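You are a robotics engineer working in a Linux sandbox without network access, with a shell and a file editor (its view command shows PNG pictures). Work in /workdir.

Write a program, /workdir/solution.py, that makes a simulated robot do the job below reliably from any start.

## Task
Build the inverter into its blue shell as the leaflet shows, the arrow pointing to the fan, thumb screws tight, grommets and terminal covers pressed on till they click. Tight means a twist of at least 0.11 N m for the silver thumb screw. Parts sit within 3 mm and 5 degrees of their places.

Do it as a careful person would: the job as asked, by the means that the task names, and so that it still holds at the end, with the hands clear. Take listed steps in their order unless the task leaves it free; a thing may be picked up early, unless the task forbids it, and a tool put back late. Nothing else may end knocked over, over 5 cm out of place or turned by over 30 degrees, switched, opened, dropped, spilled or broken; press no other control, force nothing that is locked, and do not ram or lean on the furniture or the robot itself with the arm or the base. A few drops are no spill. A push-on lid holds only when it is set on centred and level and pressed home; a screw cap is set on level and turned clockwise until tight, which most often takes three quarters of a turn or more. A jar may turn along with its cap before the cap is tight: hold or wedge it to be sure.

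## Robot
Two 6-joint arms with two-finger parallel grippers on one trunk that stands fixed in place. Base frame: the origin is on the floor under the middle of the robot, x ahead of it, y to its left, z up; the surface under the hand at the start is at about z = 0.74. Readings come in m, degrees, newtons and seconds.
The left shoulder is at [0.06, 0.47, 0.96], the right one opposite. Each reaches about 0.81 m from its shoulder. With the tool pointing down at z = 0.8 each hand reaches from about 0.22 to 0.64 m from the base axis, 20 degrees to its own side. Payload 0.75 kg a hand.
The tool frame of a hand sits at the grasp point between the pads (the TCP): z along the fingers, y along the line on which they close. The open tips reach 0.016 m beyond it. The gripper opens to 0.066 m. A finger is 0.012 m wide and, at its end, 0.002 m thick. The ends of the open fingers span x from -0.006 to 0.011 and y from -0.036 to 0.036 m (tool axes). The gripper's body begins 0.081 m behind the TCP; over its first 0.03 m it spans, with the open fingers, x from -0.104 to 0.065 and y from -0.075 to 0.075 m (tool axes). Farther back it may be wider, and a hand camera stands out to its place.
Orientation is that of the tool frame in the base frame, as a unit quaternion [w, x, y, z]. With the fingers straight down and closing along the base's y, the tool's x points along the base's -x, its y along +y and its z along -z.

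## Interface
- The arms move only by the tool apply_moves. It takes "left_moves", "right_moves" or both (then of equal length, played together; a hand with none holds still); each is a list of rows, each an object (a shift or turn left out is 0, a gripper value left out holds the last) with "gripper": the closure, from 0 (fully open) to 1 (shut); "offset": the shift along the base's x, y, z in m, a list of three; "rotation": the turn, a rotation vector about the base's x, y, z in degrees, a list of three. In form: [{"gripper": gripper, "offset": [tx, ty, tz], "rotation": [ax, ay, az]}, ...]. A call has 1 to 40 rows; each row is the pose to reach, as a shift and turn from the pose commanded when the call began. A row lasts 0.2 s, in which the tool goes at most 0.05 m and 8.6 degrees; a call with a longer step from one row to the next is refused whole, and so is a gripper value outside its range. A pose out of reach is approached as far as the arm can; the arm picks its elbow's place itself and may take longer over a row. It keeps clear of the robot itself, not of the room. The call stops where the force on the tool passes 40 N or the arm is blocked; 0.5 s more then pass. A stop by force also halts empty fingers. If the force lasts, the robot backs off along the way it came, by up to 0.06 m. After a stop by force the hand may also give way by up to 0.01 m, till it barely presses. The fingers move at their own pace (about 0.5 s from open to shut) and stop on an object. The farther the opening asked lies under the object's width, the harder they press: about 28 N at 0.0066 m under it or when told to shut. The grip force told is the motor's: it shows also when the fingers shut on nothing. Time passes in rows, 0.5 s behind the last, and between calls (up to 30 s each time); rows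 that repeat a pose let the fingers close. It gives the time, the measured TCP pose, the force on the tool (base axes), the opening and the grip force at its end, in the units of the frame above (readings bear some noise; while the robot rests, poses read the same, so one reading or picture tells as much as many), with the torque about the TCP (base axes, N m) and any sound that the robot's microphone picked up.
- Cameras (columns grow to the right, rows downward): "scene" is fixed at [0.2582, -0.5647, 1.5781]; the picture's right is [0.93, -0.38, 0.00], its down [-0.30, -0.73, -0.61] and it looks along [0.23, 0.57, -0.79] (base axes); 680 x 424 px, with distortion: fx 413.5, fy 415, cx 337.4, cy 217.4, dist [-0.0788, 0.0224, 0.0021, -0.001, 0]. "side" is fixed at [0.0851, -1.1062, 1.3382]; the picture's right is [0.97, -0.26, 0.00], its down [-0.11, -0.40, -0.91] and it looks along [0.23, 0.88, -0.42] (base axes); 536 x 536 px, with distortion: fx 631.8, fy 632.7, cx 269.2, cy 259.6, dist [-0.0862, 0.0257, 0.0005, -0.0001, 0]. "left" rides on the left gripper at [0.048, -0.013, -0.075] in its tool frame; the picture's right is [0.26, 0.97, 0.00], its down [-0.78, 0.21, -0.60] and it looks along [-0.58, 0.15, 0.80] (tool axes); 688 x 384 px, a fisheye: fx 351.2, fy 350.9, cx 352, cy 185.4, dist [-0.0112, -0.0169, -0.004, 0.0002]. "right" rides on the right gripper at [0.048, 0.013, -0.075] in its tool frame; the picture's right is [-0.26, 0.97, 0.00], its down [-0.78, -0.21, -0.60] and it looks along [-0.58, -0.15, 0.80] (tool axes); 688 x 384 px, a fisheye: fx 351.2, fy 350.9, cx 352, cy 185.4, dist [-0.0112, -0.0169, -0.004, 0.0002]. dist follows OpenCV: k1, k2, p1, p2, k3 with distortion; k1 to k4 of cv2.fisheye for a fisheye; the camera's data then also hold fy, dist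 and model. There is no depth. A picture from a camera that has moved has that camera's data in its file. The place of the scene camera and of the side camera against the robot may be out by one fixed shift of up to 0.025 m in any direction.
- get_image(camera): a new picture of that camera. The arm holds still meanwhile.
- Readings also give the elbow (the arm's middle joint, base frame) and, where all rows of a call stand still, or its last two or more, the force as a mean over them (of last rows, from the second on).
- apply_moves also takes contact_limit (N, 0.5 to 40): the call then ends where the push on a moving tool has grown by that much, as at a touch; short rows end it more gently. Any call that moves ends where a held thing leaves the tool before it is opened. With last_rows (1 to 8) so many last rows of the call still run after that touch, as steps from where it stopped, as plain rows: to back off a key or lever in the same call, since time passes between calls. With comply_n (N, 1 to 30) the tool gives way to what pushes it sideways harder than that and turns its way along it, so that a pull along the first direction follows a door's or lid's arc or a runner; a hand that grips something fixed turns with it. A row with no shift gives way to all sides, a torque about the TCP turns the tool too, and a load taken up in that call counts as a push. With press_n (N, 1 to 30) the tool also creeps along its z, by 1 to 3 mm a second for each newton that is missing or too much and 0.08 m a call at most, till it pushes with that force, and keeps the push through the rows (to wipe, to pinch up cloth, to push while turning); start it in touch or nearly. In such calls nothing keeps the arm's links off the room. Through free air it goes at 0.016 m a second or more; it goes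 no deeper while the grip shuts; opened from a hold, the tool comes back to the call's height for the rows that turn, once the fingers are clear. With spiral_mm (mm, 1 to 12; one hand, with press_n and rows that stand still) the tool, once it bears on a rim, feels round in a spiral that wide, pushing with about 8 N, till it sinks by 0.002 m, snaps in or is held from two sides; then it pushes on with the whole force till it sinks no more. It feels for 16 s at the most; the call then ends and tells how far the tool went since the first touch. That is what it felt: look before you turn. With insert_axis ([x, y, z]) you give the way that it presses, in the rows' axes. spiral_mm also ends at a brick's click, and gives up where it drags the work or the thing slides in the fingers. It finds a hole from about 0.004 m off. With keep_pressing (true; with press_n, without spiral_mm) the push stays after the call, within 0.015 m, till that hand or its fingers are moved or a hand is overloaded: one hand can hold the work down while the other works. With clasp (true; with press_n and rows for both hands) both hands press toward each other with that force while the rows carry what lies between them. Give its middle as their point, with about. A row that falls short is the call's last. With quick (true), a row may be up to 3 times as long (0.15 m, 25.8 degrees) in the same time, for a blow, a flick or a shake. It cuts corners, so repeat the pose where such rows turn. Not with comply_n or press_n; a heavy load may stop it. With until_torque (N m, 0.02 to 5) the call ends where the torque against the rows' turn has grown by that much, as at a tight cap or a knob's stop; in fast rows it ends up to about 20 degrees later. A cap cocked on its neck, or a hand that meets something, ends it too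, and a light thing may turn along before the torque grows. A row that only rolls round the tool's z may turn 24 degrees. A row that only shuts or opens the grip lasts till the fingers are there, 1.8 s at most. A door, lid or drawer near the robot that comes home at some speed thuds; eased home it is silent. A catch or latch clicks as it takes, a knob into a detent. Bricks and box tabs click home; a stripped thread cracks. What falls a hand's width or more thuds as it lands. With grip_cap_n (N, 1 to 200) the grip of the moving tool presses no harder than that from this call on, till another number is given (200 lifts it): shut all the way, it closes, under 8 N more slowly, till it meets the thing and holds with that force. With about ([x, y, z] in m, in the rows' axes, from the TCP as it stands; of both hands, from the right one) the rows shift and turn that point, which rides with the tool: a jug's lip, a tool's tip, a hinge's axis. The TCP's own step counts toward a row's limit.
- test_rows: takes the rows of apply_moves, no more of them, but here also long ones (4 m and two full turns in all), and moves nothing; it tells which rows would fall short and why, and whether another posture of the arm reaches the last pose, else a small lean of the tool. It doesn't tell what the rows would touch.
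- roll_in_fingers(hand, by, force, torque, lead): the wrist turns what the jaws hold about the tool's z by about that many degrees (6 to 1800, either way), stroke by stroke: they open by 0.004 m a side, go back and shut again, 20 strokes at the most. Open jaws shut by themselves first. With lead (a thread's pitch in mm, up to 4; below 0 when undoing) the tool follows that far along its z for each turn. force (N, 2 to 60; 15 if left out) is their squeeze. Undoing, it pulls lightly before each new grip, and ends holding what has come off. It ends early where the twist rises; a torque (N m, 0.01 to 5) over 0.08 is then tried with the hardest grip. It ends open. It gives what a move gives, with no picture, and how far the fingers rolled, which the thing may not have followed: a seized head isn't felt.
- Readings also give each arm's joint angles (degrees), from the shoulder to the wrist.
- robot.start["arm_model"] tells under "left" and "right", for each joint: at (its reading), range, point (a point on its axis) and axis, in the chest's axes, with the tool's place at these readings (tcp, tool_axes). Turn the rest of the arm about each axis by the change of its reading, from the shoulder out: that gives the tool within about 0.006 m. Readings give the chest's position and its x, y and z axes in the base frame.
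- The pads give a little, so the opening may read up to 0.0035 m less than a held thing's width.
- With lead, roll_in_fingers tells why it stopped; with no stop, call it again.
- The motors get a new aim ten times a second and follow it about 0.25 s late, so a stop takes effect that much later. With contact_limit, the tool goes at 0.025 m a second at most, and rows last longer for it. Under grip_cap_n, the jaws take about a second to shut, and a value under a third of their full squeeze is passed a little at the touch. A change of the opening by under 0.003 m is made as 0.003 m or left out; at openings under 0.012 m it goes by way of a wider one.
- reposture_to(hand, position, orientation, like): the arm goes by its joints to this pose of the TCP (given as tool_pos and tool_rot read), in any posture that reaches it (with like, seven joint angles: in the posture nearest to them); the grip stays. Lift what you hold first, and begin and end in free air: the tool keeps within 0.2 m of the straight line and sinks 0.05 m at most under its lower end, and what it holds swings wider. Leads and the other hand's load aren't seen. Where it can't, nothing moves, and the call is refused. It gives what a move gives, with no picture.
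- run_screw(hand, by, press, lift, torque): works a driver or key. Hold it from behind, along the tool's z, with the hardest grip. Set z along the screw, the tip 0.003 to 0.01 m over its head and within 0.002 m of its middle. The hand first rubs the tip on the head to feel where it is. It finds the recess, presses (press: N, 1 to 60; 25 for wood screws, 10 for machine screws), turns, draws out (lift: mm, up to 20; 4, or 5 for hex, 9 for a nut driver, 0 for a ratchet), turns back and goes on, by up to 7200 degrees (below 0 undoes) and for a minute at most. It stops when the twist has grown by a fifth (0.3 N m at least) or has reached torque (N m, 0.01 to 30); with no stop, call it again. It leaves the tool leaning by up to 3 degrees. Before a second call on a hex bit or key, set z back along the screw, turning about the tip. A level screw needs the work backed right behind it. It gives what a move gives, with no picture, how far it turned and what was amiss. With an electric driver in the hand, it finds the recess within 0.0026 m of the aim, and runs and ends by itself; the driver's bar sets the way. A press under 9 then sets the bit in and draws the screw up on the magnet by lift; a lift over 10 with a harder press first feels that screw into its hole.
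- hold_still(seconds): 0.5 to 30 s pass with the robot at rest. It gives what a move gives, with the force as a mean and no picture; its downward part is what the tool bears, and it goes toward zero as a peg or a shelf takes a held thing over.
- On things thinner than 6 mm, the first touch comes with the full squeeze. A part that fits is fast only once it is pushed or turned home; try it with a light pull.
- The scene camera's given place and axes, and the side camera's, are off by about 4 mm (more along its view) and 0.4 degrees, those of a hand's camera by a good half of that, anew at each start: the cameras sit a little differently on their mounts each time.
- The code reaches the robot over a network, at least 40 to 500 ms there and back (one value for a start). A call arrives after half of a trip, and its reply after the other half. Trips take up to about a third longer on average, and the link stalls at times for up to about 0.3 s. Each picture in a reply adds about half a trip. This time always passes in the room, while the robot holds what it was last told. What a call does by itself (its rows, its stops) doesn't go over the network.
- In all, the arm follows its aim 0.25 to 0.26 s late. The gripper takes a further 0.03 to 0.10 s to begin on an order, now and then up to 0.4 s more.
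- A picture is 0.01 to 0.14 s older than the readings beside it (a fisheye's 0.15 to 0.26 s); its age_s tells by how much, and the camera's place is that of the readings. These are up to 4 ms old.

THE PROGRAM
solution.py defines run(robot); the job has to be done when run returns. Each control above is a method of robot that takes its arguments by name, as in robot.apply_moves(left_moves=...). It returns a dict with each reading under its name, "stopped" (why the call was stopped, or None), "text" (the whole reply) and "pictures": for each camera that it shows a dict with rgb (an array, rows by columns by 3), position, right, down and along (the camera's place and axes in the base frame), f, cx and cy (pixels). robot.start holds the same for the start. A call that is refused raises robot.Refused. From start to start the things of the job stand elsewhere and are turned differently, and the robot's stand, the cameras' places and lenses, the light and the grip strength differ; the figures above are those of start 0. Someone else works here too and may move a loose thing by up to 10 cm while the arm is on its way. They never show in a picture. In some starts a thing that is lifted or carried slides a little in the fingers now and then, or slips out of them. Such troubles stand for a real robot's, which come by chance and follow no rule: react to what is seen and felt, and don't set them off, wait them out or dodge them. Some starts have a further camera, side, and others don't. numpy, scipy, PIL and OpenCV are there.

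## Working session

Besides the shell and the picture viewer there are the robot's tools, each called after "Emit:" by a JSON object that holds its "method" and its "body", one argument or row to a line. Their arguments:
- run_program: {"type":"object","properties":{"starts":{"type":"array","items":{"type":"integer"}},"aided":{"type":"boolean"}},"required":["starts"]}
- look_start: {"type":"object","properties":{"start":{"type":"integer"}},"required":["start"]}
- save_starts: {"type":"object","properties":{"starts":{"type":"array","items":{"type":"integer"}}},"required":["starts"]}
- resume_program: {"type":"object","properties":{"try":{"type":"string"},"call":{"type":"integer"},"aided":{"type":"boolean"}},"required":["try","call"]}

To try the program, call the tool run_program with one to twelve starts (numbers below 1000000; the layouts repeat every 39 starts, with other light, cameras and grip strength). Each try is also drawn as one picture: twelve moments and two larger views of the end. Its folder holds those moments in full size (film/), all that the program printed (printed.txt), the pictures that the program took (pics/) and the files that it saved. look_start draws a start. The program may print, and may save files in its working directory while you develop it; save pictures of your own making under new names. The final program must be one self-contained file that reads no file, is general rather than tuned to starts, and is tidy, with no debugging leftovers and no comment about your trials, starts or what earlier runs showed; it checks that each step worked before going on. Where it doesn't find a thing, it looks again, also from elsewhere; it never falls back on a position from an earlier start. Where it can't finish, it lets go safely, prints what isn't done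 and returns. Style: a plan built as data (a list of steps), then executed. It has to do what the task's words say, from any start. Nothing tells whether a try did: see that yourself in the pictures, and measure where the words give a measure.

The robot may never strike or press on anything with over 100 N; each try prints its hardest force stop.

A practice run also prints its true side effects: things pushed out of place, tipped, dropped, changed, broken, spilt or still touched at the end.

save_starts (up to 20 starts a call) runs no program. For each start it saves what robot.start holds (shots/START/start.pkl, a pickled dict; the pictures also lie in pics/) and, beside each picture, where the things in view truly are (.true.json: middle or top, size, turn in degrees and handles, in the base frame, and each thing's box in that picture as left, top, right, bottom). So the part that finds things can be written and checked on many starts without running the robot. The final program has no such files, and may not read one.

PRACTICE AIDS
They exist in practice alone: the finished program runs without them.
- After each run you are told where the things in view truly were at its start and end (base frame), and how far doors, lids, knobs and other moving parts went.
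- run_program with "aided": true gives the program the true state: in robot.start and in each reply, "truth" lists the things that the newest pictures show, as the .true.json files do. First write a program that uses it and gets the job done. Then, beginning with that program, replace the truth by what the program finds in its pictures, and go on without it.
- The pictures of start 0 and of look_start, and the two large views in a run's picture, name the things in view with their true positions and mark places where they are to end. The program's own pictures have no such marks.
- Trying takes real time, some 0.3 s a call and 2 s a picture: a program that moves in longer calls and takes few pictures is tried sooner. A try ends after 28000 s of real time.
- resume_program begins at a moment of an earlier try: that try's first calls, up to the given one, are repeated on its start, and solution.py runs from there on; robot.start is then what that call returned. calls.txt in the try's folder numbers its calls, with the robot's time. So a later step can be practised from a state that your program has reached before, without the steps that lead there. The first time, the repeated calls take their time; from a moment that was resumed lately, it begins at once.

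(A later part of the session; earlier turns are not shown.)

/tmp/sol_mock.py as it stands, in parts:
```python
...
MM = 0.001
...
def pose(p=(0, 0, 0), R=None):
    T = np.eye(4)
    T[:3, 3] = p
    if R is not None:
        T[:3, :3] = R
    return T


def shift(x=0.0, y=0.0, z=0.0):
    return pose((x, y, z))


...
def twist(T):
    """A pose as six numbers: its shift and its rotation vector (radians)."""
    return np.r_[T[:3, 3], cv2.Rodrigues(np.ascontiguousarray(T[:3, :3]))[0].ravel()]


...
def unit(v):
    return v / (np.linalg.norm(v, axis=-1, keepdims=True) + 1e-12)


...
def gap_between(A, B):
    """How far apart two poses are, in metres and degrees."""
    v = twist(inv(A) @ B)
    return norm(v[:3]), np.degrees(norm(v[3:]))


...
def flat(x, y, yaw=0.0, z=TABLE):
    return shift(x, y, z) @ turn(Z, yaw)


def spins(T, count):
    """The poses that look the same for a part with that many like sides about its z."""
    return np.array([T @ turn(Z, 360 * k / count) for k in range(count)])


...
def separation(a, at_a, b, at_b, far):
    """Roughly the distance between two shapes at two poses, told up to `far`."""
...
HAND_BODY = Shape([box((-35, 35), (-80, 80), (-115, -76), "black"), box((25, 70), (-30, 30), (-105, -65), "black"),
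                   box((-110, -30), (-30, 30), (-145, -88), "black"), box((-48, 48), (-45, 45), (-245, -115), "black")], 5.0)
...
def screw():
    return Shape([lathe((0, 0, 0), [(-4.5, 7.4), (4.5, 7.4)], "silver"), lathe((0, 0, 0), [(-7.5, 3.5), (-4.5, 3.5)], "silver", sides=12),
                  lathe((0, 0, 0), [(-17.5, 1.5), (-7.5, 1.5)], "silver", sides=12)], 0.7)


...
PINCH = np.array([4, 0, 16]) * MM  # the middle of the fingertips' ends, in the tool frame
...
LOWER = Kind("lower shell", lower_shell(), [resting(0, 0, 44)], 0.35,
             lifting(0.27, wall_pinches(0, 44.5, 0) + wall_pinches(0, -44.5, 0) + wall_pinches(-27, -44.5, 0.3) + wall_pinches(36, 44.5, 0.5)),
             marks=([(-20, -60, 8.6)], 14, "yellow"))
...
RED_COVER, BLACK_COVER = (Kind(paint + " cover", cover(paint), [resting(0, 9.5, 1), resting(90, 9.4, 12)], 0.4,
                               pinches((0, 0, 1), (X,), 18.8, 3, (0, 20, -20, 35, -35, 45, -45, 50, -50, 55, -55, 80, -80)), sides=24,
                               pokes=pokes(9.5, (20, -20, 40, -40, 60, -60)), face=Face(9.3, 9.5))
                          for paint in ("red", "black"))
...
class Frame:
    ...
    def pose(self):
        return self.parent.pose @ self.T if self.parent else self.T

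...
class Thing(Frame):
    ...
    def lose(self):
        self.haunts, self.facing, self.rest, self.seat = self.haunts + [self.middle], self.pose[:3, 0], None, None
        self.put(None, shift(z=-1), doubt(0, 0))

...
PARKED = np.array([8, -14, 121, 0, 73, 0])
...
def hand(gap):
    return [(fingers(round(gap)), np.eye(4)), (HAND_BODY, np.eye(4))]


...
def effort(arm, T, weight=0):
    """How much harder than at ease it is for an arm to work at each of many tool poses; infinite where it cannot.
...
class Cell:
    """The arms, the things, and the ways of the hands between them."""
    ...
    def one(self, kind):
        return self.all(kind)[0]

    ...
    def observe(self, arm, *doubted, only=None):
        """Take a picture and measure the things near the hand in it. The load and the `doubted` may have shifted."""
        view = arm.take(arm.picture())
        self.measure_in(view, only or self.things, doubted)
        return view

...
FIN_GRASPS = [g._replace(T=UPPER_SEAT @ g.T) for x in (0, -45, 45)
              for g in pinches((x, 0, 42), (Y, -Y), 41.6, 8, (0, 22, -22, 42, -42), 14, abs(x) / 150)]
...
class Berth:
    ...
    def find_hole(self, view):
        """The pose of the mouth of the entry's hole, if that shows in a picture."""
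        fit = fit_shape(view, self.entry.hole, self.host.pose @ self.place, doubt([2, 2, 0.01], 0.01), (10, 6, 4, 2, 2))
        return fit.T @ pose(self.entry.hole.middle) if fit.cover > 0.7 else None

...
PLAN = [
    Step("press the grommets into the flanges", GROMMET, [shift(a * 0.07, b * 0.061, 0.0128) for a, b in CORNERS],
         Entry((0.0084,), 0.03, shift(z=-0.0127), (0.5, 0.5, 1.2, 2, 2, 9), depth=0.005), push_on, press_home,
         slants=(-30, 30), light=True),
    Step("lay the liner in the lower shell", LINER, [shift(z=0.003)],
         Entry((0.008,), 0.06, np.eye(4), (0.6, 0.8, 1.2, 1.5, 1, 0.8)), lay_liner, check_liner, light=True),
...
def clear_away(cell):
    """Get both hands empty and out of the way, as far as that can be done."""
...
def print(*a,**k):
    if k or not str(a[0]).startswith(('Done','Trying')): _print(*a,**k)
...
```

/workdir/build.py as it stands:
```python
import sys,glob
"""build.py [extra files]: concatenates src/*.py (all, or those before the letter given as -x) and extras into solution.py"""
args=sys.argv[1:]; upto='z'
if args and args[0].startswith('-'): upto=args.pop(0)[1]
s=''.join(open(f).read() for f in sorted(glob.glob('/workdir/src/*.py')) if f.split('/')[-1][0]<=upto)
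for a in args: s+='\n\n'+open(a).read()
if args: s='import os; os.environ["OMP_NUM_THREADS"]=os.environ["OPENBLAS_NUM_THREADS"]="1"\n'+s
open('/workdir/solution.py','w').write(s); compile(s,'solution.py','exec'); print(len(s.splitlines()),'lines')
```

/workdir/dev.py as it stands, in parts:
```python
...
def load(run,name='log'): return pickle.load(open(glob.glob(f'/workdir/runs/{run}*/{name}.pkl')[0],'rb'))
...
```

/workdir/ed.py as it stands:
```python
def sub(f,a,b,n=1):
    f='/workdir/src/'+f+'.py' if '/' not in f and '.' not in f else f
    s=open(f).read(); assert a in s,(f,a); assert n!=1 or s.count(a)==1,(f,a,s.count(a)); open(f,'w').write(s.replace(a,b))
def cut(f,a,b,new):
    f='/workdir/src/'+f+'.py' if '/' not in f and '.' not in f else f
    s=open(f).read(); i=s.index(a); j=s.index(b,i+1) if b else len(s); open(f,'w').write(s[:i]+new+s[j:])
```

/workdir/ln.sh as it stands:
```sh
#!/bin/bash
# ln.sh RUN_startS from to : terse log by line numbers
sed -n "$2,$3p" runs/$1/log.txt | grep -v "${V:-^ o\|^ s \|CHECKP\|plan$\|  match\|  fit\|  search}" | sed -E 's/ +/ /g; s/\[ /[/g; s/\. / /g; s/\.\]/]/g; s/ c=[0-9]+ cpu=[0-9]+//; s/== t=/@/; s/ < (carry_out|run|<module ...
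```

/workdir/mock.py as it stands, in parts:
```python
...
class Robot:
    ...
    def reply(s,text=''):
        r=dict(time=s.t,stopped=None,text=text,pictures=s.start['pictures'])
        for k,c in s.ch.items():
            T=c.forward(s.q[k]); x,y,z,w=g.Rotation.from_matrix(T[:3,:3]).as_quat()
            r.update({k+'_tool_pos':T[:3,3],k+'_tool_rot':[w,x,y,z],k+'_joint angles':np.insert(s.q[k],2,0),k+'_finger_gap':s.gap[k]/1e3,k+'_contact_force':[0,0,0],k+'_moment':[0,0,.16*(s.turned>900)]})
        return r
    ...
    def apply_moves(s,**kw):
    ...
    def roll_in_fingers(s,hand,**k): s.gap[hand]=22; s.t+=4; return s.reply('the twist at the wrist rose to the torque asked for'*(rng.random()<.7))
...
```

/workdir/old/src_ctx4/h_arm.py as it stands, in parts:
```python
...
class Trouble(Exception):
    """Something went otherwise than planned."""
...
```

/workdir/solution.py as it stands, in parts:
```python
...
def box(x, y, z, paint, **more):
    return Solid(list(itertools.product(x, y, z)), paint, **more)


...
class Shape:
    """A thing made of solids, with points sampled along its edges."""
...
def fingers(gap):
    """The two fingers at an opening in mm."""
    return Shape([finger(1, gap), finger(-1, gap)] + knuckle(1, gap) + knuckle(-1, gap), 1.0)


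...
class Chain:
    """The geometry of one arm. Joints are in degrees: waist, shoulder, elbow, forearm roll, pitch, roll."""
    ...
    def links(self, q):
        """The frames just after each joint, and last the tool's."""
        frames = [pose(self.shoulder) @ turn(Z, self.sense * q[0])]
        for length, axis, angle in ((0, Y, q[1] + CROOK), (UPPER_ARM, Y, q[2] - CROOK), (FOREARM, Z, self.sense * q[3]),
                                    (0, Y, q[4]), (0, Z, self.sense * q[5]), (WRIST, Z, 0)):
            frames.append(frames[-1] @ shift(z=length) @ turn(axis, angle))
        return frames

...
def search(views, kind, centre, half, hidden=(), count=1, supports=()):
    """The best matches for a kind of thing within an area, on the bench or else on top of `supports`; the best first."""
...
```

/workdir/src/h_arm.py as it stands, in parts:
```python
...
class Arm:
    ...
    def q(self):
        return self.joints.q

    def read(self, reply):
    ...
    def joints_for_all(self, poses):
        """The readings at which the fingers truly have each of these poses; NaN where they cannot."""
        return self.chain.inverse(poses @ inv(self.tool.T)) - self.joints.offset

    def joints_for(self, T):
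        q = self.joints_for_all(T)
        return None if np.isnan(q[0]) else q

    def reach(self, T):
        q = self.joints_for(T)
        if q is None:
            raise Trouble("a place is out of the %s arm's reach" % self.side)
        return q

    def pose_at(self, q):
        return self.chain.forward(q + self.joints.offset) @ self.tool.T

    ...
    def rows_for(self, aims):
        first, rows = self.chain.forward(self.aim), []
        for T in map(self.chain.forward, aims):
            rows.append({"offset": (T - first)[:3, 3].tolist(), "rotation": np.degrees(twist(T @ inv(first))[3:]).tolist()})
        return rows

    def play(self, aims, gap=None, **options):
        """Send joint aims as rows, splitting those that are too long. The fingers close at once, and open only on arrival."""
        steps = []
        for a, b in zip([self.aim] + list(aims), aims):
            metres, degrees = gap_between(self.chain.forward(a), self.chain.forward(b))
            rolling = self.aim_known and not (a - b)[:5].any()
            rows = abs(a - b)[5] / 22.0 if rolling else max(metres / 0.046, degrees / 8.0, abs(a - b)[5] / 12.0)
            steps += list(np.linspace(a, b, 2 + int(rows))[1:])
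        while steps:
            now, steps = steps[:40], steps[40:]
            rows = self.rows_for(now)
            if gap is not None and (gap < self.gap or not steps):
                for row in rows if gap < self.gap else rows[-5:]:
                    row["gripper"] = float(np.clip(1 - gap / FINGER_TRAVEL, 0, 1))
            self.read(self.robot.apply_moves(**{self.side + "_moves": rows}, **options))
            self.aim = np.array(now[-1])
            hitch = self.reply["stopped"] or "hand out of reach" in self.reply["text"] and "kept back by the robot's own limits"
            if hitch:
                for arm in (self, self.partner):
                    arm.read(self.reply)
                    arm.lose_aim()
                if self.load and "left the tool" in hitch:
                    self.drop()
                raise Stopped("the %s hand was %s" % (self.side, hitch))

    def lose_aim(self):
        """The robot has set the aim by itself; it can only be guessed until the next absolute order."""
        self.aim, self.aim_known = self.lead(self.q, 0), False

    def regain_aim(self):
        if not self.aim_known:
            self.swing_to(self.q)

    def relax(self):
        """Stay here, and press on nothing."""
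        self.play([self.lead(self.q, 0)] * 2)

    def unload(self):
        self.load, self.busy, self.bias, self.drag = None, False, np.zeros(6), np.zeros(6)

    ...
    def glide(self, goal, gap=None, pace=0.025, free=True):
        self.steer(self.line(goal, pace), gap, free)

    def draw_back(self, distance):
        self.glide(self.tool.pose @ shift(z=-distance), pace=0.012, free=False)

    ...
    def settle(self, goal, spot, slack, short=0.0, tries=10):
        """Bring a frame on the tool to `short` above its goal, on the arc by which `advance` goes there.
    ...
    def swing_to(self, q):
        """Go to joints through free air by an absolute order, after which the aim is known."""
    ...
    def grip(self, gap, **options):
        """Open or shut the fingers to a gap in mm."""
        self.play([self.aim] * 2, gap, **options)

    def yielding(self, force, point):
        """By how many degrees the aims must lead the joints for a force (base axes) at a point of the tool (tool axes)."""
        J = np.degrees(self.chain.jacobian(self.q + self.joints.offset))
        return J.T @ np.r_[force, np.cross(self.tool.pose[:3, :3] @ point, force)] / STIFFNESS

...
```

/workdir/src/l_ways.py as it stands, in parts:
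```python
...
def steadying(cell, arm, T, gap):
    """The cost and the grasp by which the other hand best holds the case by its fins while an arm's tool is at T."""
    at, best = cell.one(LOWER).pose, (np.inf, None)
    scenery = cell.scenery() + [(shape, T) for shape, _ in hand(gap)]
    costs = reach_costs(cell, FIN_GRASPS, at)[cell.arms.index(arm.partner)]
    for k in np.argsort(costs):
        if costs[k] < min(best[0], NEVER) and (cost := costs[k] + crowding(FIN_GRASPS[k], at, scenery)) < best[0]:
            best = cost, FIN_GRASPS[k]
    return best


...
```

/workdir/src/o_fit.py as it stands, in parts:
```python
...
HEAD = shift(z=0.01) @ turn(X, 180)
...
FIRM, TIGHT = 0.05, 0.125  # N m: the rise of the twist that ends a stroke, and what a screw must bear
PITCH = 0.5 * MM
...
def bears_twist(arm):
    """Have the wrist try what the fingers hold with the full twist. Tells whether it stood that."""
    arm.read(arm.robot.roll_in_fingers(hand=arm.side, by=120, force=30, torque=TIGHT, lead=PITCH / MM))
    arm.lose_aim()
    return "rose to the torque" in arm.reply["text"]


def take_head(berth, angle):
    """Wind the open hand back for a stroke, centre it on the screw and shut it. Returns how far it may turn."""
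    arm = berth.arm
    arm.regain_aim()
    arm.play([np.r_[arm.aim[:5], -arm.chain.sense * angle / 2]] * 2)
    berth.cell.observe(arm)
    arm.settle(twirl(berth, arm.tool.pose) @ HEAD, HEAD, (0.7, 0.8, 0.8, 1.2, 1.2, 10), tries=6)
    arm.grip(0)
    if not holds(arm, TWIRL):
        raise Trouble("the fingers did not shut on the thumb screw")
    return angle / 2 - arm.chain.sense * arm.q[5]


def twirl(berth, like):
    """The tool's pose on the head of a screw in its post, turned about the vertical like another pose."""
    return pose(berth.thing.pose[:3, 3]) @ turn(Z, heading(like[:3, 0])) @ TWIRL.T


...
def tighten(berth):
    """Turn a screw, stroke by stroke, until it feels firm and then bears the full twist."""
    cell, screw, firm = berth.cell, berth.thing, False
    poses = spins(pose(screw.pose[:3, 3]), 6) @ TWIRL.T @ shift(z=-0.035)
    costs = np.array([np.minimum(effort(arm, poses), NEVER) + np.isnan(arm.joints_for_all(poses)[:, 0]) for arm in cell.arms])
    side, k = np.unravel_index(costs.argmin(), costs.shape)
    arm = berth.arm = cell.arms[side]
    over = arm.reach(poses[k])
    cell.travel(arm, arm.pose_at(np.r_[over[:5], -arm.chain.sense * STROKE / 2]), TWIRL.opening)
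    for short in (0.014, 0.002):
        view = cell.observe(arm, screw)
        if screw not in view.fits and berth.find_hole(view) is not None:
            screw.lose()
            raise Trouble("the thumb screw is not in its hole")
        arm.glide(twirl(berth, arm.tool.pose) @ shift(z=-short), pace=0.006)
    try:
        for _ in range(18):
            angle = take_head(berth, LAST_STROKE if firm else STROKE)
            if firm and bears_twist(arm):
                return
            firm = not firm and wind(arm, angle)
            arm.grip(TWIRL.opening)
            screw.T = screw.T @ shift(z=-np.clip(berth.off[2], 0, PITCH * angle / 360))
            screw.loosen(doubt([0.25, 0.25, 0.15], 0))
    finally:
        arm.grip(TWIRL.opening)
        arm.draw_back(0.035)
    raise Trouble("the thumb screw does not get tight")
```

```bash
cd /workdir && python - <<'EOF'
from ed import *
sub('src/h_arm.py','''    def regain_aim(self):
        if not self.aim_known:
            self.swing_to(self.q)
''','''    def regain_aim(self):
        """An absolute order is refused while the hands are very close; then this one first backs off towards its shoulder."""
        if not self.aim_known:
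            try:
                self.swing_to(self.q)
            except self.robot.Refused:
                away = 0.03 * (unit((self.chain.shoulder - self.tool.pose[:3, 3]) * (1, 1, 0)) + Z)
                self.read(self.robot.apply_moves(**{self.side + "_moves": [{"offset": (k * away).tolist()} for k in (1, 2, 2)]}))
                self.swing_to(self.q)
''')
EOF
cat > exp/meet.py <<'EOF'
import pickle,time
def run(robot):
    cell=Cell(robot); rng=np.random.default_rng(2); out=[]; t0=time.time()
    while len(out)<700 and time.time()-t0<400:
        at=flat(rng.uniform(.36,.58),rng.uniform(-.15,.15),rng.uniform(0,360)); side=rng.integers(2); arm=cell.arms[side]; helper=arm.partner
        seat=at@PLAN[-1-rng.integers(2)].seats[0]
        ways=list(RED_COVER.grasps)+list(RED_COVER.pokes)
        T=spins(seat,24)[rng.integers(24)]@ways[rng.integers(len(ways))].T
        H=at@FIN_GRASPS[rng.integers(len(FIN_GRASPS))].T@shift(z=-.04*rng.integers(2))
        if effort(arm,T)>3 or effort(helper,H)>3: continue
        axis=seat[:3,2]
        if separation(HAND_BODY,T,HAND_BODY,H,.06)<-.01 or separation(HAND_BODY,pose(-.06*axis)@T,HAND_BODY,H,.06)>.02: continue
        qs=np.array([arm.joints_for_all(pose(h*axis)@T) for h in np.arange(.06,-.1,-.006)])
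        if np.isnan(qs[:20]).any(): continue
        qs=qs[:np.argmax(np.r_[np.isnan(qs[:,0]),True])]
        h=helper.joints_for(H)
        A=list(np.linspace(arm.q,qs[0],13)[1:])+list(qs); B=list(np.linspace(helper.q,h,13)[1:])+[h]*len(qs)
        try: r=robot.test_rows(**{arm.side+'_moves':arm.rows_for(A),helper.side+'_moves':helper.rows_for(B)}); text=r['text']
        except robot.Refused as e: text='REFUSED '+str(e)
        out.append((arm.side,np.array(A),np.array(B),text))
    pickle.dump(out,open('meet.pkl','wb')); print(len(out),time.time()-t0)
    L,R=cell.arms; up=shift(z=.1)
    Hl=up@L.pose_at(np.array([52.1,53.9,59.8,-48.2,46.1,78.3])); Tr=up@R.pose_at(np.array([69.4,49.4,73.9,-50.3,56.1,100.4]))
    for a in cell.arms: a.regain_aim()
    R.swing_to(PARKED.astype(float)); L.swing_to(L.reach(Hl))
    for trial in range(2):
        R.swing_to(R.reach(shift(-.05,-.06)@Tr))
        try:
            for k in range(25): R.glide(shift(-.05+.006*k,-.06+.006*k)@Tr,free=False); R.play([R.aim+R.yielding(10*X,PINCH)]*2)
        except Stopped as e: print(k,e,[l for l in R.reply['text'].split('\n') if 'reach' in l])
        for name,f in (('Lgrip',lambda:L.grip(50)),('Lback',lambda:L.draw_back(.04)),('Rback',lambda:R.draw_back(.03))):
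            try: f(); print(name,'ok')
            except Stopped as e: print(name,e,[l for l in R.reply['text'].split('\n') if 'reach' in l])
        for a in cell.arms:
            p=a.tool.pose
            try: a.regain_aim(); print(a.side,'regained, moved',(a.tool.pose-p)[:3,3].round(3))
            except robot.Refused as e: print(a.side,'refused',e)
        clear_away(cell); print([a.q.round() for a in cell.arms])
        Hl=up@L.pose_at(np.array([52.6,53.6,61.5,-49.3,45.4,-99.8])); L.swing_to(L.reach(Hl))
EOF
python build.py exp/meet.py
```

```text
3211 lines
```

Emit:
{"method": "run_program", "body": {
  "starts": [120]
}}

```text
start 120: the program ran to its end; ended at 304 s after 754 calls; force stops 0; side effects: none; picture: runs/052_start120/film.png
truly, at the start (base frame, m): blue lower shell middle [0.501, 0.026, 0.769], turned 30.0 degrees; pale green insulating liner middle [0.475, 0.295, 0.758], turned -90.0 degrees; tested circuit board middle [0.325, 0.265, 0.764], turned -176.0 degrees; pink thermal pad middle [0.559, 0.298, 0.758], turned -78.0 degrees; blue finned upper shell middle [0.356, -0.426, 0.761], turned 63.0 degrees; black fan end middle [0.52, -0.199, 0.771], turned 180.0 degrees; black outlet end middle [0.52, -0.27, 0.77], turned 0.0 degrees; black rubber grommet middle [0.323, -0.156, 0.749], turned -159.0 degrees; silver thumb screw middle [0.588, 0.191, 0.747], turned -175.0 degrees; black rubber grommet middle [0.6, 0.237, 0.749], turned -117.0 degrees; silver thumb screw middle [0.328, -0.22, 0.747], turned 125.0 degrees; black rubber grommet middle [0.397, -0.202, 0.749], turned -3.0 degrees; silver thumb screw middle [0.604, -0.15, 0.747], turned 39.0 degrees; black rubber grommet middle [0.516, 0.181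, 0.749], turned -179.0 degrees; silver thumb screw middle [0.364, -0.127, 0.747], turned 143.0 degrees; black terminal cover middle [0.67, -0.285, 0.749], turned 90.0 degrees
truly, at the end (base frame, m): blue lower shell middle [0.501, 0.026, 0.769], turned 30.0 degrees; pale green insulating liner middle [0.475, 0.295, 0.758], turned -90.0 degrees; tested circuit board middle [0.325, 0.265, 0.764], turned -176.0 degrees; pink thermal pad middle [0.559, 0.298, 0.758], turned -78.0 degrees; blue finned upper shell middle [0.356, -0.426, 0.761], turned 63.0 degrees; black fan end middle [0.52, -0.199, 0.771], turned 180.0 degrees; black outlet end middle [0.52, -0.27, 0.77], turned 0.0 degrees; black rubber grommet middle [0.323, -0.156, 0.749], turned -159.0 degrees; silver thumb screw middle [0.588, 0.191, 0.747], turned -175.0 degrees; black rubber grommet middle [0.6, 0.237, 0.749], turned -117.0 degrees; silver thumb screw middle [0.328, -0.22, 0.747], turned 125.0 degrees; black rubber grommet middle [0.397, -0.202, 0.749], turned -3.0 degrees; silver thumb screw middle [0.604, -0.15, 0.747], turned 39.0 degrees; black rubber grommet middle [0.516, 0.181, 0.749], turned -179.0 degrees; silver thumb screw middle [0.364, -0.127, 0.747], turned 143.0 degrees; black terminal cover middle [0.67, -0.285, 0.749], turned 90.0 degrees
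700 320.71161365509033
8 the right hand was kept back by the robot's own limits ['right hand out of reach, approached as far as the arm can: row 1 (row 1: the arm would meet the other arm; short by 0.01 m and 1.0 degrees)']
Lgrip ok
Lback the left hand was kept back by the robot's own limits ['left hand out of reach, approached as far as the arm can: row 1 (row 1: the arm would meet the other arm; short by 0.013 m and 1.0 degrees)']
Rback ok
left regained, moved [-0.002 -0.    -0.002]
right regained, moved [-0.  0. -0.]
[array([  8., -14., 121.,   0.,  73.,  34.]), array([  8., -14., 121.,   0.,  73.,  46.])]
7 the right hand was kept back by the robot's own limits ['right hand out of reach, approached as far as the arm can: row 1 (row 1: the arm would meet the other arm; short by 0.009 m and 1.0 degrees)']
Lgrip ok
Lback the left hand was kept back by the robot's own limits ['left hand out of reach, approached as far as the arm can: row 1 (row 1: the arm would meet the other arm; short by 0.02 m and 1.0 degrees)']
Rback ok
left regained, moved [-0.001  0.    -0.001]
right regained, moved [-0.  0. -0.]
[array([  8., -14., 121.,   0.,  73., -56.]), array([  8., -14., 121.,  -0.,  73.,  47.])]
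```

```bash
cd /workdir && python build.py >/dev/null && cat > /tmp/meet3.py <<'EOF'
import pickle,re,numpy as np
from solution import *
D=pickle.load(open('runs/052_start120/meet.pkl','rb')); C={s:Chain(s) for s in('left','right')}
FORE=Shape([box((-30,30),(-30,30),(-300,0),'black')],6.0)
def pieces(side,q):
    L=C[side].links(q); return [(fingers(45),L[6]),(HAND_BODY,L[6]),(FORE,L[3])]
S=[]
for side,A,B,t in D:
    other='left' if side=='right' else 'right'
    m=re.search(side+r' hand would fall short: row (\d+)[^(]*\(row \d+: the arm would meet the other arm',t)
    if m and int(m[1])>13 and other+' hand' not in t: k=int(m[1])-1
    elif 'every row' in t: k=99
    else: continue
    Q=pieces(other,B[-1]); d=[]
    for q in A[12:]:
        P=pieces(side,q); d.append([[separation(a,Ta,b,Tb,.05) for b,Tb in Q] for a,Ta in P])
    S.append((k-12,np.array(d)*1e3,side,A[12:],B[-1]))
pickle.dump(S,open('/tmp/S.pkl','wb'))
print(len(S),sum(k<50 for k,*_ in S))
H=np.array([d[k] for k,d,*_ in S if k<50])
print(np.percentile(H[:,1,1],[0,25,50,75,90,95,99,100]).round())
for k,d,side,A,B in S:
    if k<50 and d[k,1,1]>-6: print(side[0],d[k].round().astype(int).tolist())
EOF
PYTHONPATH=$PYTHONPATH:. python /tmp/meet3.py
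```

```text
584 59
[-37. -29. -24. -21. -18. -15. -10.  -7.]
```

```bash
cd /workdir && python - <<'EOF'
from ed import *
sub('src/l_ways.py','''    """The cost and the grasp by which the other hand best holds the case by its fins while an arm's tool is at T."""
    at, best = cell.one(LOWER).pose, (np.inf, None)
    scenery = cell.scenery() + [(shape, T) for shape, _ in hand(gap)]
''','''    """The cost and the grasp by which the other hand best holds the case by its fins while an arm's tool pushes from T.

    The hands' aims run ahead of them as they press, and the robot lets those not meet either.
    """
    at, best = cell.one(LOWER).pose, (np.inf, None)
    scenery = cell.scenery() + [(shape, T) for shape, _ in hand(gap)] + [(HAND_BODY, pose(0.035 * at[:3, 0]) @ T)]
''')
sub('src/h_arm.py','''            hitch = self.reply["stopped"] or "hand out of reach" in self.reply["text"] and "kept back by the robot's own limits"
            if hitch:
                for arm in (self, self.partner):
''','''            hitch = self.reply["stopped"] or "hand out of reach" in self.reply["text"] and "kept back by the robot's own limits"
            if hitch:
                for arm in (self, self.partner) if self.reply["stopped"] else (self,):
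''')
sub('src/o_fit.py','''    """Have the wrist try what the fingers hold with the full twist. Tells whether it stood that."""
    arm.read(arm.robot.roll_in_fingers(hand=arm.side, by=120, force=30, torque=TIGHT, lead=PITCH / MM))
    arm.lose_aim()
    return "rose to the torque" in arm.reply["text"]
''','''    """Have the wrist try what the fingers hold with the full twist. Tells whether it stood that.

    That leaves the fingers wide open, perhaps with one behind a fin, so the hand rises before they close.
    """
    arm.read(arm.robot.roll_in_fingers(hand=arm.side, by=120, force=30, torque=TIGHT, lead=PITCH / MM))
    stood = "rose to the torque" in arm.reply["text"]
    arm.lose_aim()
    arm.draw_back(0.025)
    return stood
''')
sub('src/o_fit.py','''    berth.cell.observe(arm)
    arm.settle(twirl(berth, arm.tool.pose) @ HEAD''','''    berth.cell.observe(arm)
    if gap_between(arm.tool.pose, twirl(berth, arm.tool.pose))[0] > 0.008:
        arm.glide(twirl(berth, arm.tool.pose) @ shift(z=-0.002), pace=0.006)
    arm.settle(twirl(berth, arm.tool.pose) @ HEAD''')
sub('src/o_fit.py','''    for short in (0.014, 0.002):
        view = cell.observe(arm, screw)
        if screw not in view.fits and berth.find_hole(view) is not None:
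            screw.lose()
            raise Trouble("the thumb screw is not in its hole")
        arm.glide(twirl(berth, arm.tool.pose) @ shift(z=-short), pace=0.006)
''','''    for short in (0.014, 0.002):
        view = cell.observe(arm, screw)
        if screw not in view.fits and berth.find_hole(view) is not None:
            screw.lose()
            raise Trouble("the thumb screw is not in its hole")
        arm.glide(twirl(berth, arm.tool.pose) @ shift(z=-short), pace=0.006)
''')
EOF
W=200 ./ln.sh 048_start129 858 960
```

```text
@2462 bring scr3 to seat [463.1 -112.1 808.5] q [23.2 60.4 55.4 52.5 87.7 58.9]
 touch [0.1 -0.5 0.9] scr3[461 -106 821] y39 t0 true[463 -112 829] y-46 t2
 bore [-0.4 -0.4] expected [-0.1 -0.8] a22 d125
 aim [-0.3 0.4] inhand [0 -0.3 1.1 -0.4 0.2 0 ] scr3[461 -110 825] y39 t1 true[458 -110 826] y-46 t2
 entered 0.0087 [-0.7 0 6.3 0.5 0.6 -0.3] F [12.5 4.7 -0.9] gap 13.3
 sunk True [-0.1 0.3 3.8 -0.3 0.2 0 ] F [7.2 2.9 -0.3] gap 13.3
 head [-0.2 -0.2 4 ] TO[-0.2 0.2 5.6] y37 t0
 !! 2530.7 stopped in row 6 (right hand): the held thing left the tool
 TROUBLE ('the right hand was stopped in row 6 (right hand): the held thing left the tool',) @ play < wind < tighten
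 wind 280 True got 125 gap 0.0 moved [0.5 0.9 2.5]
 TROUBLE ('the fingers did not shut on ',) @ take_head < tighten
 located low[409 -18 777] y98 t0 -> low[410 -18 777] y98 t0 true[407 -18 769] y98 t0
 TROUBLE (' is not in its hole',) @ tighten
 located low[409 -18 777] y98 t0 -> low[410 -18 777] y98 t0 true[407 -18 769] y98 t0
@2582 seek scr3
@2593 inspect thumb screw [473 -93.1 756.8] 0.0094
 -> scr3 lost true[281 123 747] y-76 t90
@2689 inspect thumb screw [188.6 102.7 747.4] -0.0
 -> scr3 lost true[281 123 747] y-76 t90
@2699 inspect thumb screw [187.1 -386.1 747.4] -0.0
 -> scr3 lost true[281 123 747] y-76 t90
@2709 inspect thumb screw [190.9 275.8 747.4] -0.0
 -> scr3 lost true[281 123 747] y-76 t90
@2720 inspect thumb screw [445.2 87.5 747.4] -0.0
 -> scr3 lost true[281 123 747] y-76 t90
@2730 inspect thumb screw [189.6 109.9 747.4] -0.0
 -> scr3 lost true[281 123 747] y-76 t90
@2745 inspect thumb screw [474.1 -93.6 756.5] 0.0091
 -> scr3 lost true[281 123 747] y-76 t90
 sought scr3 lost true[281 123 747] y-76 t90
 TROUBLE (' is nowhere to be seen',) @ find_lost
 located low[409 -18 777] y98 t0 -> low[409 -18 777] y98 t0 true[407 -18 769] y98 t0
@2767 seek scr3
```

```bash
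cd /workdir && V='^ s \|CHECKP' W=170 ./ln.sh 048_start129 872 905; cat src/k_survey.py
```

```text
 o327 r scr3:0.80/0.4 low:0.84/0.4 strip:0.73/0.3 rack:0.46/0.4 fan:0.33/0.4 scr1:1.00/0.5 gro1:0.98/0.4 gro2:0.78/0.4 | 
 o328 r low:0.81/0.1 strip:0.75/0.1 rack:0.55/0.3 fan:0.30/0.1 scr3:0.80/0.2 gro1:0.94/0.1 gro2:0.77/0.1 | scr1:0.39(100)
 head [-0.2 -0.2 4 ] TO[-0.2 0.2 5.6] y37 t0
 !! 2530.7 stopped in row 6 (right hand): the held thing left the tool
 TROUBLE ('the right hand was stopped in row 6 (right hand): the held thing left the tool',) @ play < wind < tighten
 wind 280 True got 125 gap 0.0 moved [0.5 0.9 2.5]
 o329 r low:0.85/0.5 strip:0.72/1.0 fan:0.30/1.4 scr1:1.00/1.2 gro1:0.91/1.2 gro2:0.66/0.8 | scr3:0.08(60)
 TROUBLE ('the fingers did not shut on ',) @ take_head < tighten
 o330 l low:0.91/0.9 strip:0.78/0.7 stand:0.99/1.2 gro3:0.86/0.7 | scr3:0.37(60) gro2:0.42(48)
 located low[409 -18 777] y98 t0 -> low[410 -18 777] y98 t0 true[407 -18 769] y98 t0
 o331 r low:0.83/0.6 strip:0.76/1.1 fan:0.34/0.4 scr1:1.00/0.6 gro1:0.98/0.2 gro2:0.78/0.7 | scr3:0.07(60) rack:0.12(66)
 TROUBLE (' is not in its hole',) @ tighten
 o332 l low:0.93/0.7 strip:0.74/0.8 stand:0.99/0.9 gro3:0.87/0.6 | gro2:0.36(44)
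 located low[409 -18 777] y98 t0 -> low[410 -18 777] y98 t0 true[407 -18 769] y98 t0
@2582 seek scr3
 o333 r low:0.79/0.4 strip:0.71/1.0 fan:0.67/0.8 scr1:1.00/0.8 gro1:0.90/0.4 | rack:0.19(103) gro3:0.45(22)
 search thumb screw 
 search thumb screw 0.30/54@0.470,-0.099
@2593 inspect thumb screw [473 -93.1 756.8] 0.0094
 o334 r low:0.79/0.5 strip:0.70/0.6 fan:0.78/0.5 scr1:1.00/0.4 gro1:0.87/0.6 | rack:0.12(64)
 match thumb screw 0.5
 fit [0.47] []
 o335 r low:0.94/0.7 fan:0.89/0.9 scr1:0.90/0.9 gro1:0.68/0.7 gro2:0.82/0.6 | rack:0.29(78)
 -> scr3 lost true[281 123 747] y-76 t90
 o336 r low:0.81/0.4 strip:0.76/0.7 rack:0.50/0.7 fan:0.89/0.3 scr1:0.88/0.4 gro1:0.58/0.3 gro3:0.74/0.5 | gro2:0.52(31)
 search thumb screw 
 search thumb screw 0.09/27@0.471,-0.097
 o337 r low:0.86/0.7 strip:0.63/0.9 rack:0.78/0.8 fan:0.98/0.7 scr1:1.00/0.7 gro0:0.84/0.8 | 
 search thumb screw 
 search thumb screw 0.02/4@0.477,-0.084
 o338 r low:0.74/0.3 strip:0.70/0.5 fan:0.59/0.1 scr1:0.75/0.1 gro3:0.80/0.2 | rack:0.31(62)
 search thumb screw 


# ---------------------------------------------------------------- looking over the bench

TOUR = [(0.28, 0.46), (0.28, 0.26), (0.28, 0.06), (0.47, 0.06), (0.47, 0.26), (0.47, 0.46), (0.65, 0.4), (0.65, 0.22), (0.63, 0.04)]
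HOLDERS = {RACK: FAN, STAND: LINER}
WHOLE_BENCH = (0.48, 0.0), (0.31, 0.58)
FARTHEST = 0.78  # from a shoulder, at which anything could be taken


def calibrate(cell):
    """Find how each camera sits on its hand, and park the arms."""
    for arm in cell.arms:
        seen = arm.sight_fingers(cell.robot.start["pictures"][arm.side])
        arm.swing_to(PARKED)
        if not (seen or arm.sight_fingers(arm.picture())):
            raise Trouble("the %s camera does not show its fingers" % arm.side)


def tour(cell):
    """Pictures of the whole bench, from each hand over its own half."""
    views = []
    for arm, (x, y) in itertools.product(cell.arms, TOUR):
        with suppress(Blind):
            views.append(cell.look_at((x, -y * arm.chain.sense, TABLE), 0.25, arms=[arm]))
    return views


def revisit(cell, views, things):
    """Measure things in earlier pictures, which also tells better where those were taken from."""
    present = [arm.reply for arm in cell.arms]
    for view in views:
        view.arm.read(view.reply)
        cell.measure_in(view, things)
    for arm, reply in zip(cell.arms, present):
        arm.read(reply)
    for view in views:
        view.T = view.arm.chain.forward(view.q + view.arm.joints.offset) @ view.arm.camera.T


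def supports(cell, kind):
    """The large things on which a kind of thing would show if it had fallen there."""
    paint = kind.shape.paints[0]
    return [t for t in cell.things if not (t.lost or t.kind.small or paint in t.shape.paints)
            and (paint != "silver" or t.shape.paints[0] in ("blue", "wood")) or not t.watched]


def known(cell, kind, atop=False):
    """What is not to be mistaken for a kind of thing: all that has been found, but for what it may lie on, and what is round the bench."""
    holder = STRIP if kind.small else {LINER: STAND, PAD: STAND, FAN: RACK, OUTLET: RACK}.get(kind)
    beyond = [(shape, shift(x=-0.014) @ T) for shape, T in cell.bounds[:1] if kind not in (LOWER, UPPER)]
    return cell.scenery(supports(cell, kind) if atop else cell.all(holder))[:-1] + beyond + cell.decoys


def oriented(views, thing, T):
    """A pose or its reverse, whichever the pictures show the thing's marks for; if they do not, as it was facing before."""
    def marks(T):
        places, half, paint = thing.kind.marks
        return sum(Chart(p, half * MM, MM).share(views, paint).mean() for p in apply(T, np.array(places) * MM)) + 0.02 * T[:3, 0] @ thing.facing

    return max(spins(T, 2), key=marks) if thing.kind.marks else T


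def likeliest(views, shape, rests, spot, hidden, level):
    """The match for a thing whose paint does not tell how it lies. Of each rest's match and its reverse, the edges tell the true one."""
    def cover(one):
        spread = carried(pose(R=one.T[:3, :3].T), doubt([2.5, 2.5, one.rest.rise], [one.rest.lean, one.rest.lean, 6]))
        return sum(fit_shape(view, shape, one.T, spread, (20, 14, 10, 6, 4, 2, 2)).cover for view in views) + one.score / 2

    found = list(filter(None, (match(views, shape, [rest], spot, hidden, level) for rest in rests)))
    reverses = [one._replace(T=pose(one.T[:3, 3], turn(Z, 180)[:3, :3] @ one.T[:3, :3])) for one in found if one.rest.lying]
    return max(found + reverses, key=cover, default=None)


def inspect(cell, thing, kind, spot, level):
    """Look closely whether a lost thing lies at a spot, and how; from another side too if one picture leaves doubt."""
    views, rests, strip = [], [*kind.rests, *kind.fallen * bool(thing.haunts)], cell.one(STRIP)
    vague = thing.kind is PAD or len(rests) > len(kind.rests)
    if thing.kind is SCREW and strip.shape.depth(apply(inv(strip.pose), [np.r_[spot[:2], TABLE + 0.007]]))[0] < 0:
        rests, level = SCREW.rests[1:], 0
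    with suppress(Blind):
        while len(views) < 2:
            views.append(cell.look_at(spot, 0.14 + 0.8 * kind.shape.radius, unlike=views[0] if views else None))
            found = (likeliest if vague else match)(views, kind.shape, rests, spot, known(cell, thing.kind, level > 0), level)
            if found is None or found.score < kind.sure or vague and len(views) == 1:
                continue
            thing.lie(oriented(views, thing, found.T), found.rest, 2, 10)
            if level or thing.haunts and not kind.small and thing.kind is not LOWER:
                thing.loosen(thing.leeway([0, 0, 4], [5, 5, 0]))
            cell.measure_in(views[-1], cell.riders(thing), [thing])
            doubtful = len(views) == 1 and found.score < 0.65
            if max([fit.cover for fit in views[-1].fits.values()], default=0) > kind.least + (0.3 if doubtful else 0.1):
                return
            thing.lose()
            thing.haunts.pop()


def find(cell, views, kind, centre, half):
    """Look for the lost things of a kind in an area of some pictures, then on top of other things. Tells whether all have been found."""
    lost = [t for t in cell.all(kind) if t.lost]
    whole = replace(kind, shape=joined(cell.riders(lost[0])), rests=kind.rests[:1] if kind is SCREW else kind.rests)
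    for atop in (False, True):
        below = [(t.shape, t.pose) for t in supports(cell, kind) if atop]
        for found in search(views, whole, centre, half, known(cell, kind, atop), len(lost), below) if lost else ():
            if lost and found.score > kind.sure / 2 and min(norm((found.T[:3, 3] - arm.chain.shoulder)[:2]) for arm in cell.arms) < FARTHEST:
                inspect(cell, lost[0], whole, apply(found.T, kind.shape.middle), found.level)
                lost = [t for t in lost if t.lost]
    return not lost


def seek(cell, thing):
    """Find a lost thing again: near where it last was, or else anywhere on the bench. Tells whether it was found."""
    views = []
    for spot in [np.r_[haunt[:2], TABLE] for haunt in thing.haunts[:-3:-1]]:
        for k in range(2):
            with suppress(Blind):
                views.append(cell.look_at(spot, 0.26, unlike=views[-1] if k and views else None))
                if find(cell, views, thing.kind, spot, 0.13):
                    return True
    views += tour(cell)
    if cell.decoys and find(cell, views, thing.kind, *WHOLE_BENCH):
        return True
    cell.decoys.clear()
    return find(cell, views, thing.kind, *WHOLE_BENCH)


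def make_out(cell, views, thing):
    """Find a large thing in some pictures; a holder, under what it holds. The red terminal tells the fan end from the other one."""
    def worth(found):
        red = Chart(apply(found.T, (0.0271, -0.013, 0.047)), 0.005, MM).share(views, "red").mean() if thing.kind is FAN else 0
        return -found.gain * max(found.score, 0) * (0.2 + red)

    held = [t.middle for t in cell.all(HOLDERS.get(thing.kind))]
    for found in sorted(search(views, thing.kind, *((held[0], 0.08) if held else WHOLE_BENCH), known(cell, thing.kind)), key=worth)[:1]:
        if found.score > thing.kind.sure:
            T = min(spins(found.T, 2), key=lambda T: apply(inv(T), held[0])[1]) if held else oriented(views, thing, found.T)
            thing.lie(T, found.rest, 10, 5)


def survey(cell):
    """Find all things: the large ones, by which the cameras are placed, then the small ones."""
    views = tour(cell)
    for kinds in ((LOWER, UPPER, LINER), (BOARD, FAN, OUTLET, RACK, STAND, STRIP)):
        cell.bounds = find_bounds(views)
        things = [cell.add(kind) for kind in kinds]
        for thing in filter(lambda thing: thing.lost, things * 2):
            make_out(cell, views, thing)
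        revisit(cell, views, things)
        for thing in things:
            if not (thing.lost or thing.kind in HOLDERS or any(thing in view.fits for view in views)):
                thing.lose()
    for thing in filter(lambda thing: thing.lost, cell.things):
        with suppress(Trouble):
            if thing.kind in HOLDERS:
                make_out(cell, views, thing)
            elif not find(cell, views, thing.kind, *WHOLE_BENCH):
                seek(cell, thing)
    for kind in (PAD, RED_COVER, BLACK_COVER, GROMMET, SCREW):
        for _ in range(kind.count):
            cell.add(kind)
        with suppress(Trouble):
            find(cell, views, kind, *WHOLE_BENCH)
```

```bash
cd /workdir && cat see.py | head -30; python see.py 048_start129 328 329 334 335
```

```text
"""see.py RUN n n n ... [z=scale] [c=x0,y0,x1,y1] [b] -> v/see.png"""
from dev import *
a=sys.argv[2:]; opt=dict(x.split('=') for x in a if '=' in x); z=float(opt.get('z',1)); ims=[]; run=sys.argv[1]
for x in a:
    if ':' in x: run,x=x.split(':')
    if not x.isdigit(): continue
    v=ob(run,int(x)); im=drawn(v,z,'b' in a)
    if 'c' in opt: x0,y0,x1,y1=[int(float(c)*z) for c in opt['c'].split(',')]; im=np.ascontiguousarray(im[y0:y1,x0:x1])
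    cv2.putText(im,f'{v.n} {v.note[:24]}',(4,14),0,.45,(255,255,255),1); ims.append(im)
k=max(1,min(len(ims),1500//ims[0].shape[1])); ims+=[ims[0]*0]*(-len(ims)%k); cv2.imwrite('v/see.png',np.vstack([np.hstack(ims[i:i+k]) for i in range(0,len(ims),k)]))
```

View /workdir/v/see.png

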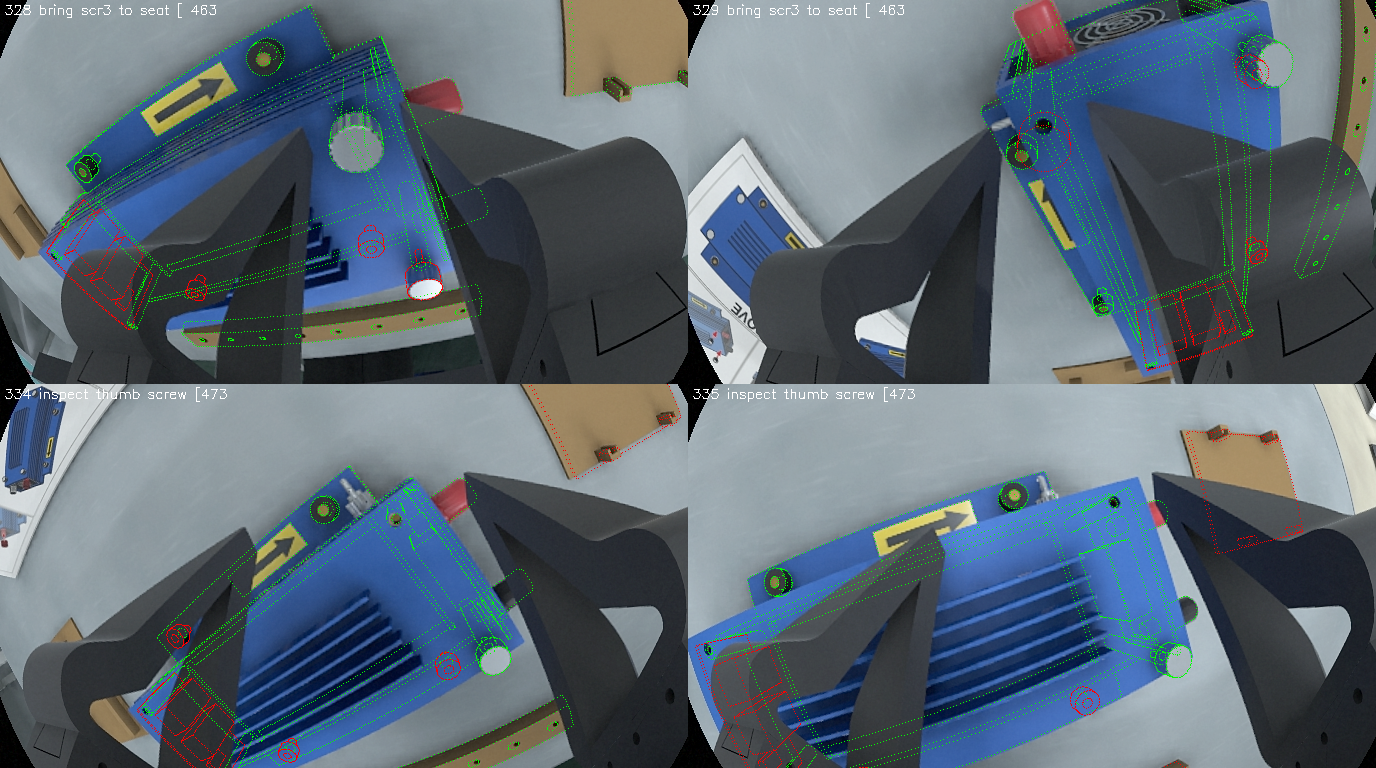

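```bash
cd /workdir && V='^ o\|^ s \|CHECKP\|  search' W=150 ./ln.sh 048_start129 1056 1235 | grep -v "^ -> scr3 lost\|head\|wind\|bore\|torque grew" | head -70
```

```text
 TROUBLE (' is nowhere to be seen',) @ find_lost
 located low[409 -18 777] y98 t0 -> low[409 -18 777] y98 t0 true[407 -18 769] y98 t0
@3063 seek scr3
@3068 inspect thumb screw [472 -104.1 756.5] 0.0091
 match thumb screw 0.48
 fit [0.68] []
 -> scr3[473 -104 755] y-149 t91 true[476 -97 756] y-82 t90
 sought scr3[473 -104 755] y-149 t91 true[476 -97 756] y-82 t90
@3072 plan
@3072 take scr0[331 167 747] y-30 t91 left tilt 55 w 14.8 q [63.7 43.7 91.5 -32.2 70 140.7]
 shut 13.3 [0.4 -0.6 0.3 0.1 0 0 ] scr0[331 167 748] y150 t91 true[329 168 747] y150 t90
 inhand 13.3 [0.1 0.4 -0.5 -0.4 0.1 0 ]
@3100 bring scr0 to seat [358.2 76.3 809.3] q [33.3 52.4 71.7 50.7 85 51.7]
 touch [-0.1 -0.4 0.6] scr0[356 85 820] y128 t1 true[357 77 831] y53 t2
 aim [0.3 -0.2] inhand [0.1 0 0 0.1 -0.1 0 ] scr0[358 73 824] y128 t1 true[357 73 824] y53 t1
 entered 0.0087 [0.6 -0.4 6.3 0 -0.9 0.2] F [0.7 -0.2 -1.2] gap 13.3
 sunk True [0.4 0 3.8 0 -0.1 0.1] F [2.6 -1.4 -0.4] gap 13.3
 !! 3298.1 fingers rolled: 25.0 | strokes: 2 | stopped: the twist at the wrist rose to the torque asked for
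 bears True
 located low[405 -10 777] y97 t0 -> low[405 -10 777] y97 t0 true[403 -8 769] y97 t0
@3307 plan
@3307 take scr2[283 122 747] y-166 t90 left tilt 90 w 14.8 q [57.2 31.5 106.8 -0.3 41.4 -19.5]
 shut 13.7 [-0.6 -0.7 0.4 -0.3 0.3 -0.1] scr2[283 122 747] y14 t90 true[281 123 747] y-76 t90
 inhand 13.7 [-0.1 -0.5 0.5 1.9 0 0 ]
@3331 bring scr2 to bench [540 405 747.4] q [8.2 42.2 85.3 -2.9 53.1 98.8]
 entered 0.0 [0.7 -0.2 -0.8 0.2 0.1 -0.2] F [1.9 0.4 -0.5] gap 13.7
 sunk True [0.7 -0.1 -0.9 0.2 0.1 -0.3] F [1.9 0.4 -0.5] gap 13.7
@3351 seek scr2
@3354 inspect thumb screw [543.6 410 747.4] -0.0
 match thumb screw 0.95
 fit [0.73] []
 -> scr2[543 410 747] y-2 t91 true[541 411 747] y0 t90
 sought scr2[543 410 747] y-2 t91 true[541 411 747] y0 t90
@3357 take scr2[543 410 747] y-2 t91 left tilt 45 w 14.8 q [24.5 56.1 70.4 -43.2 78.9 130.1]
 shut 13.3 [0.5 0 -0.5 -0.1 -0.4 0.1] scr2[543 410 747] y178 t91 true[541 411 747] y0 t90
 inhand 13.3 [0.1 -0.6 -0.1 -0.3 0.2 0 ]
@3374 bring scr2 to seat [429.7 94.5 809 ] q [62.4 50.2 69.8 -47.1 75.7 -62.5]
 touch [-0.1 -0.2 0.5] scr2[429 101 824] y-52 t0 true[352 87 803] y19 t0
 aim [-0.8 0.2] inhand [0.1 -0.7 -0.1 -0.2 -0.1 0 ] scr2[434 104 827] y-52 t0 true[432 105 827] y-157 t1
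 entered 0.0087 [-0.6 0.5 6.4 -0.2 0 0 ] F [-1.4 2.7 -1 ] gap 13.3
 sunk True [0.7 0.1 5.1 0.2 -0.2 0.1] F [-1.8 0.9 -1.3] gap 13.3
 !! 3602.2 fingers rolled: 20.0 | strokes: 2 | stopped: the twist at the wrist rose to the torque asked for
 bears True
 located low[401 -7 777] y98 t0 -> low[402 -7 777] y99 t0 true[400 -7 769] y99 t0
@3611 plan
 TROUBLE ('there is no way to bring ',) @ fetch
FAILED thumb screw enough
STEP thumb screw 3619
@3619 plan
@3619 take red[385 -388 750] y0 t0 right tilt 45 w 18.8 q [5.1 48.5 87.1 14.2 87.6 12.5]
```

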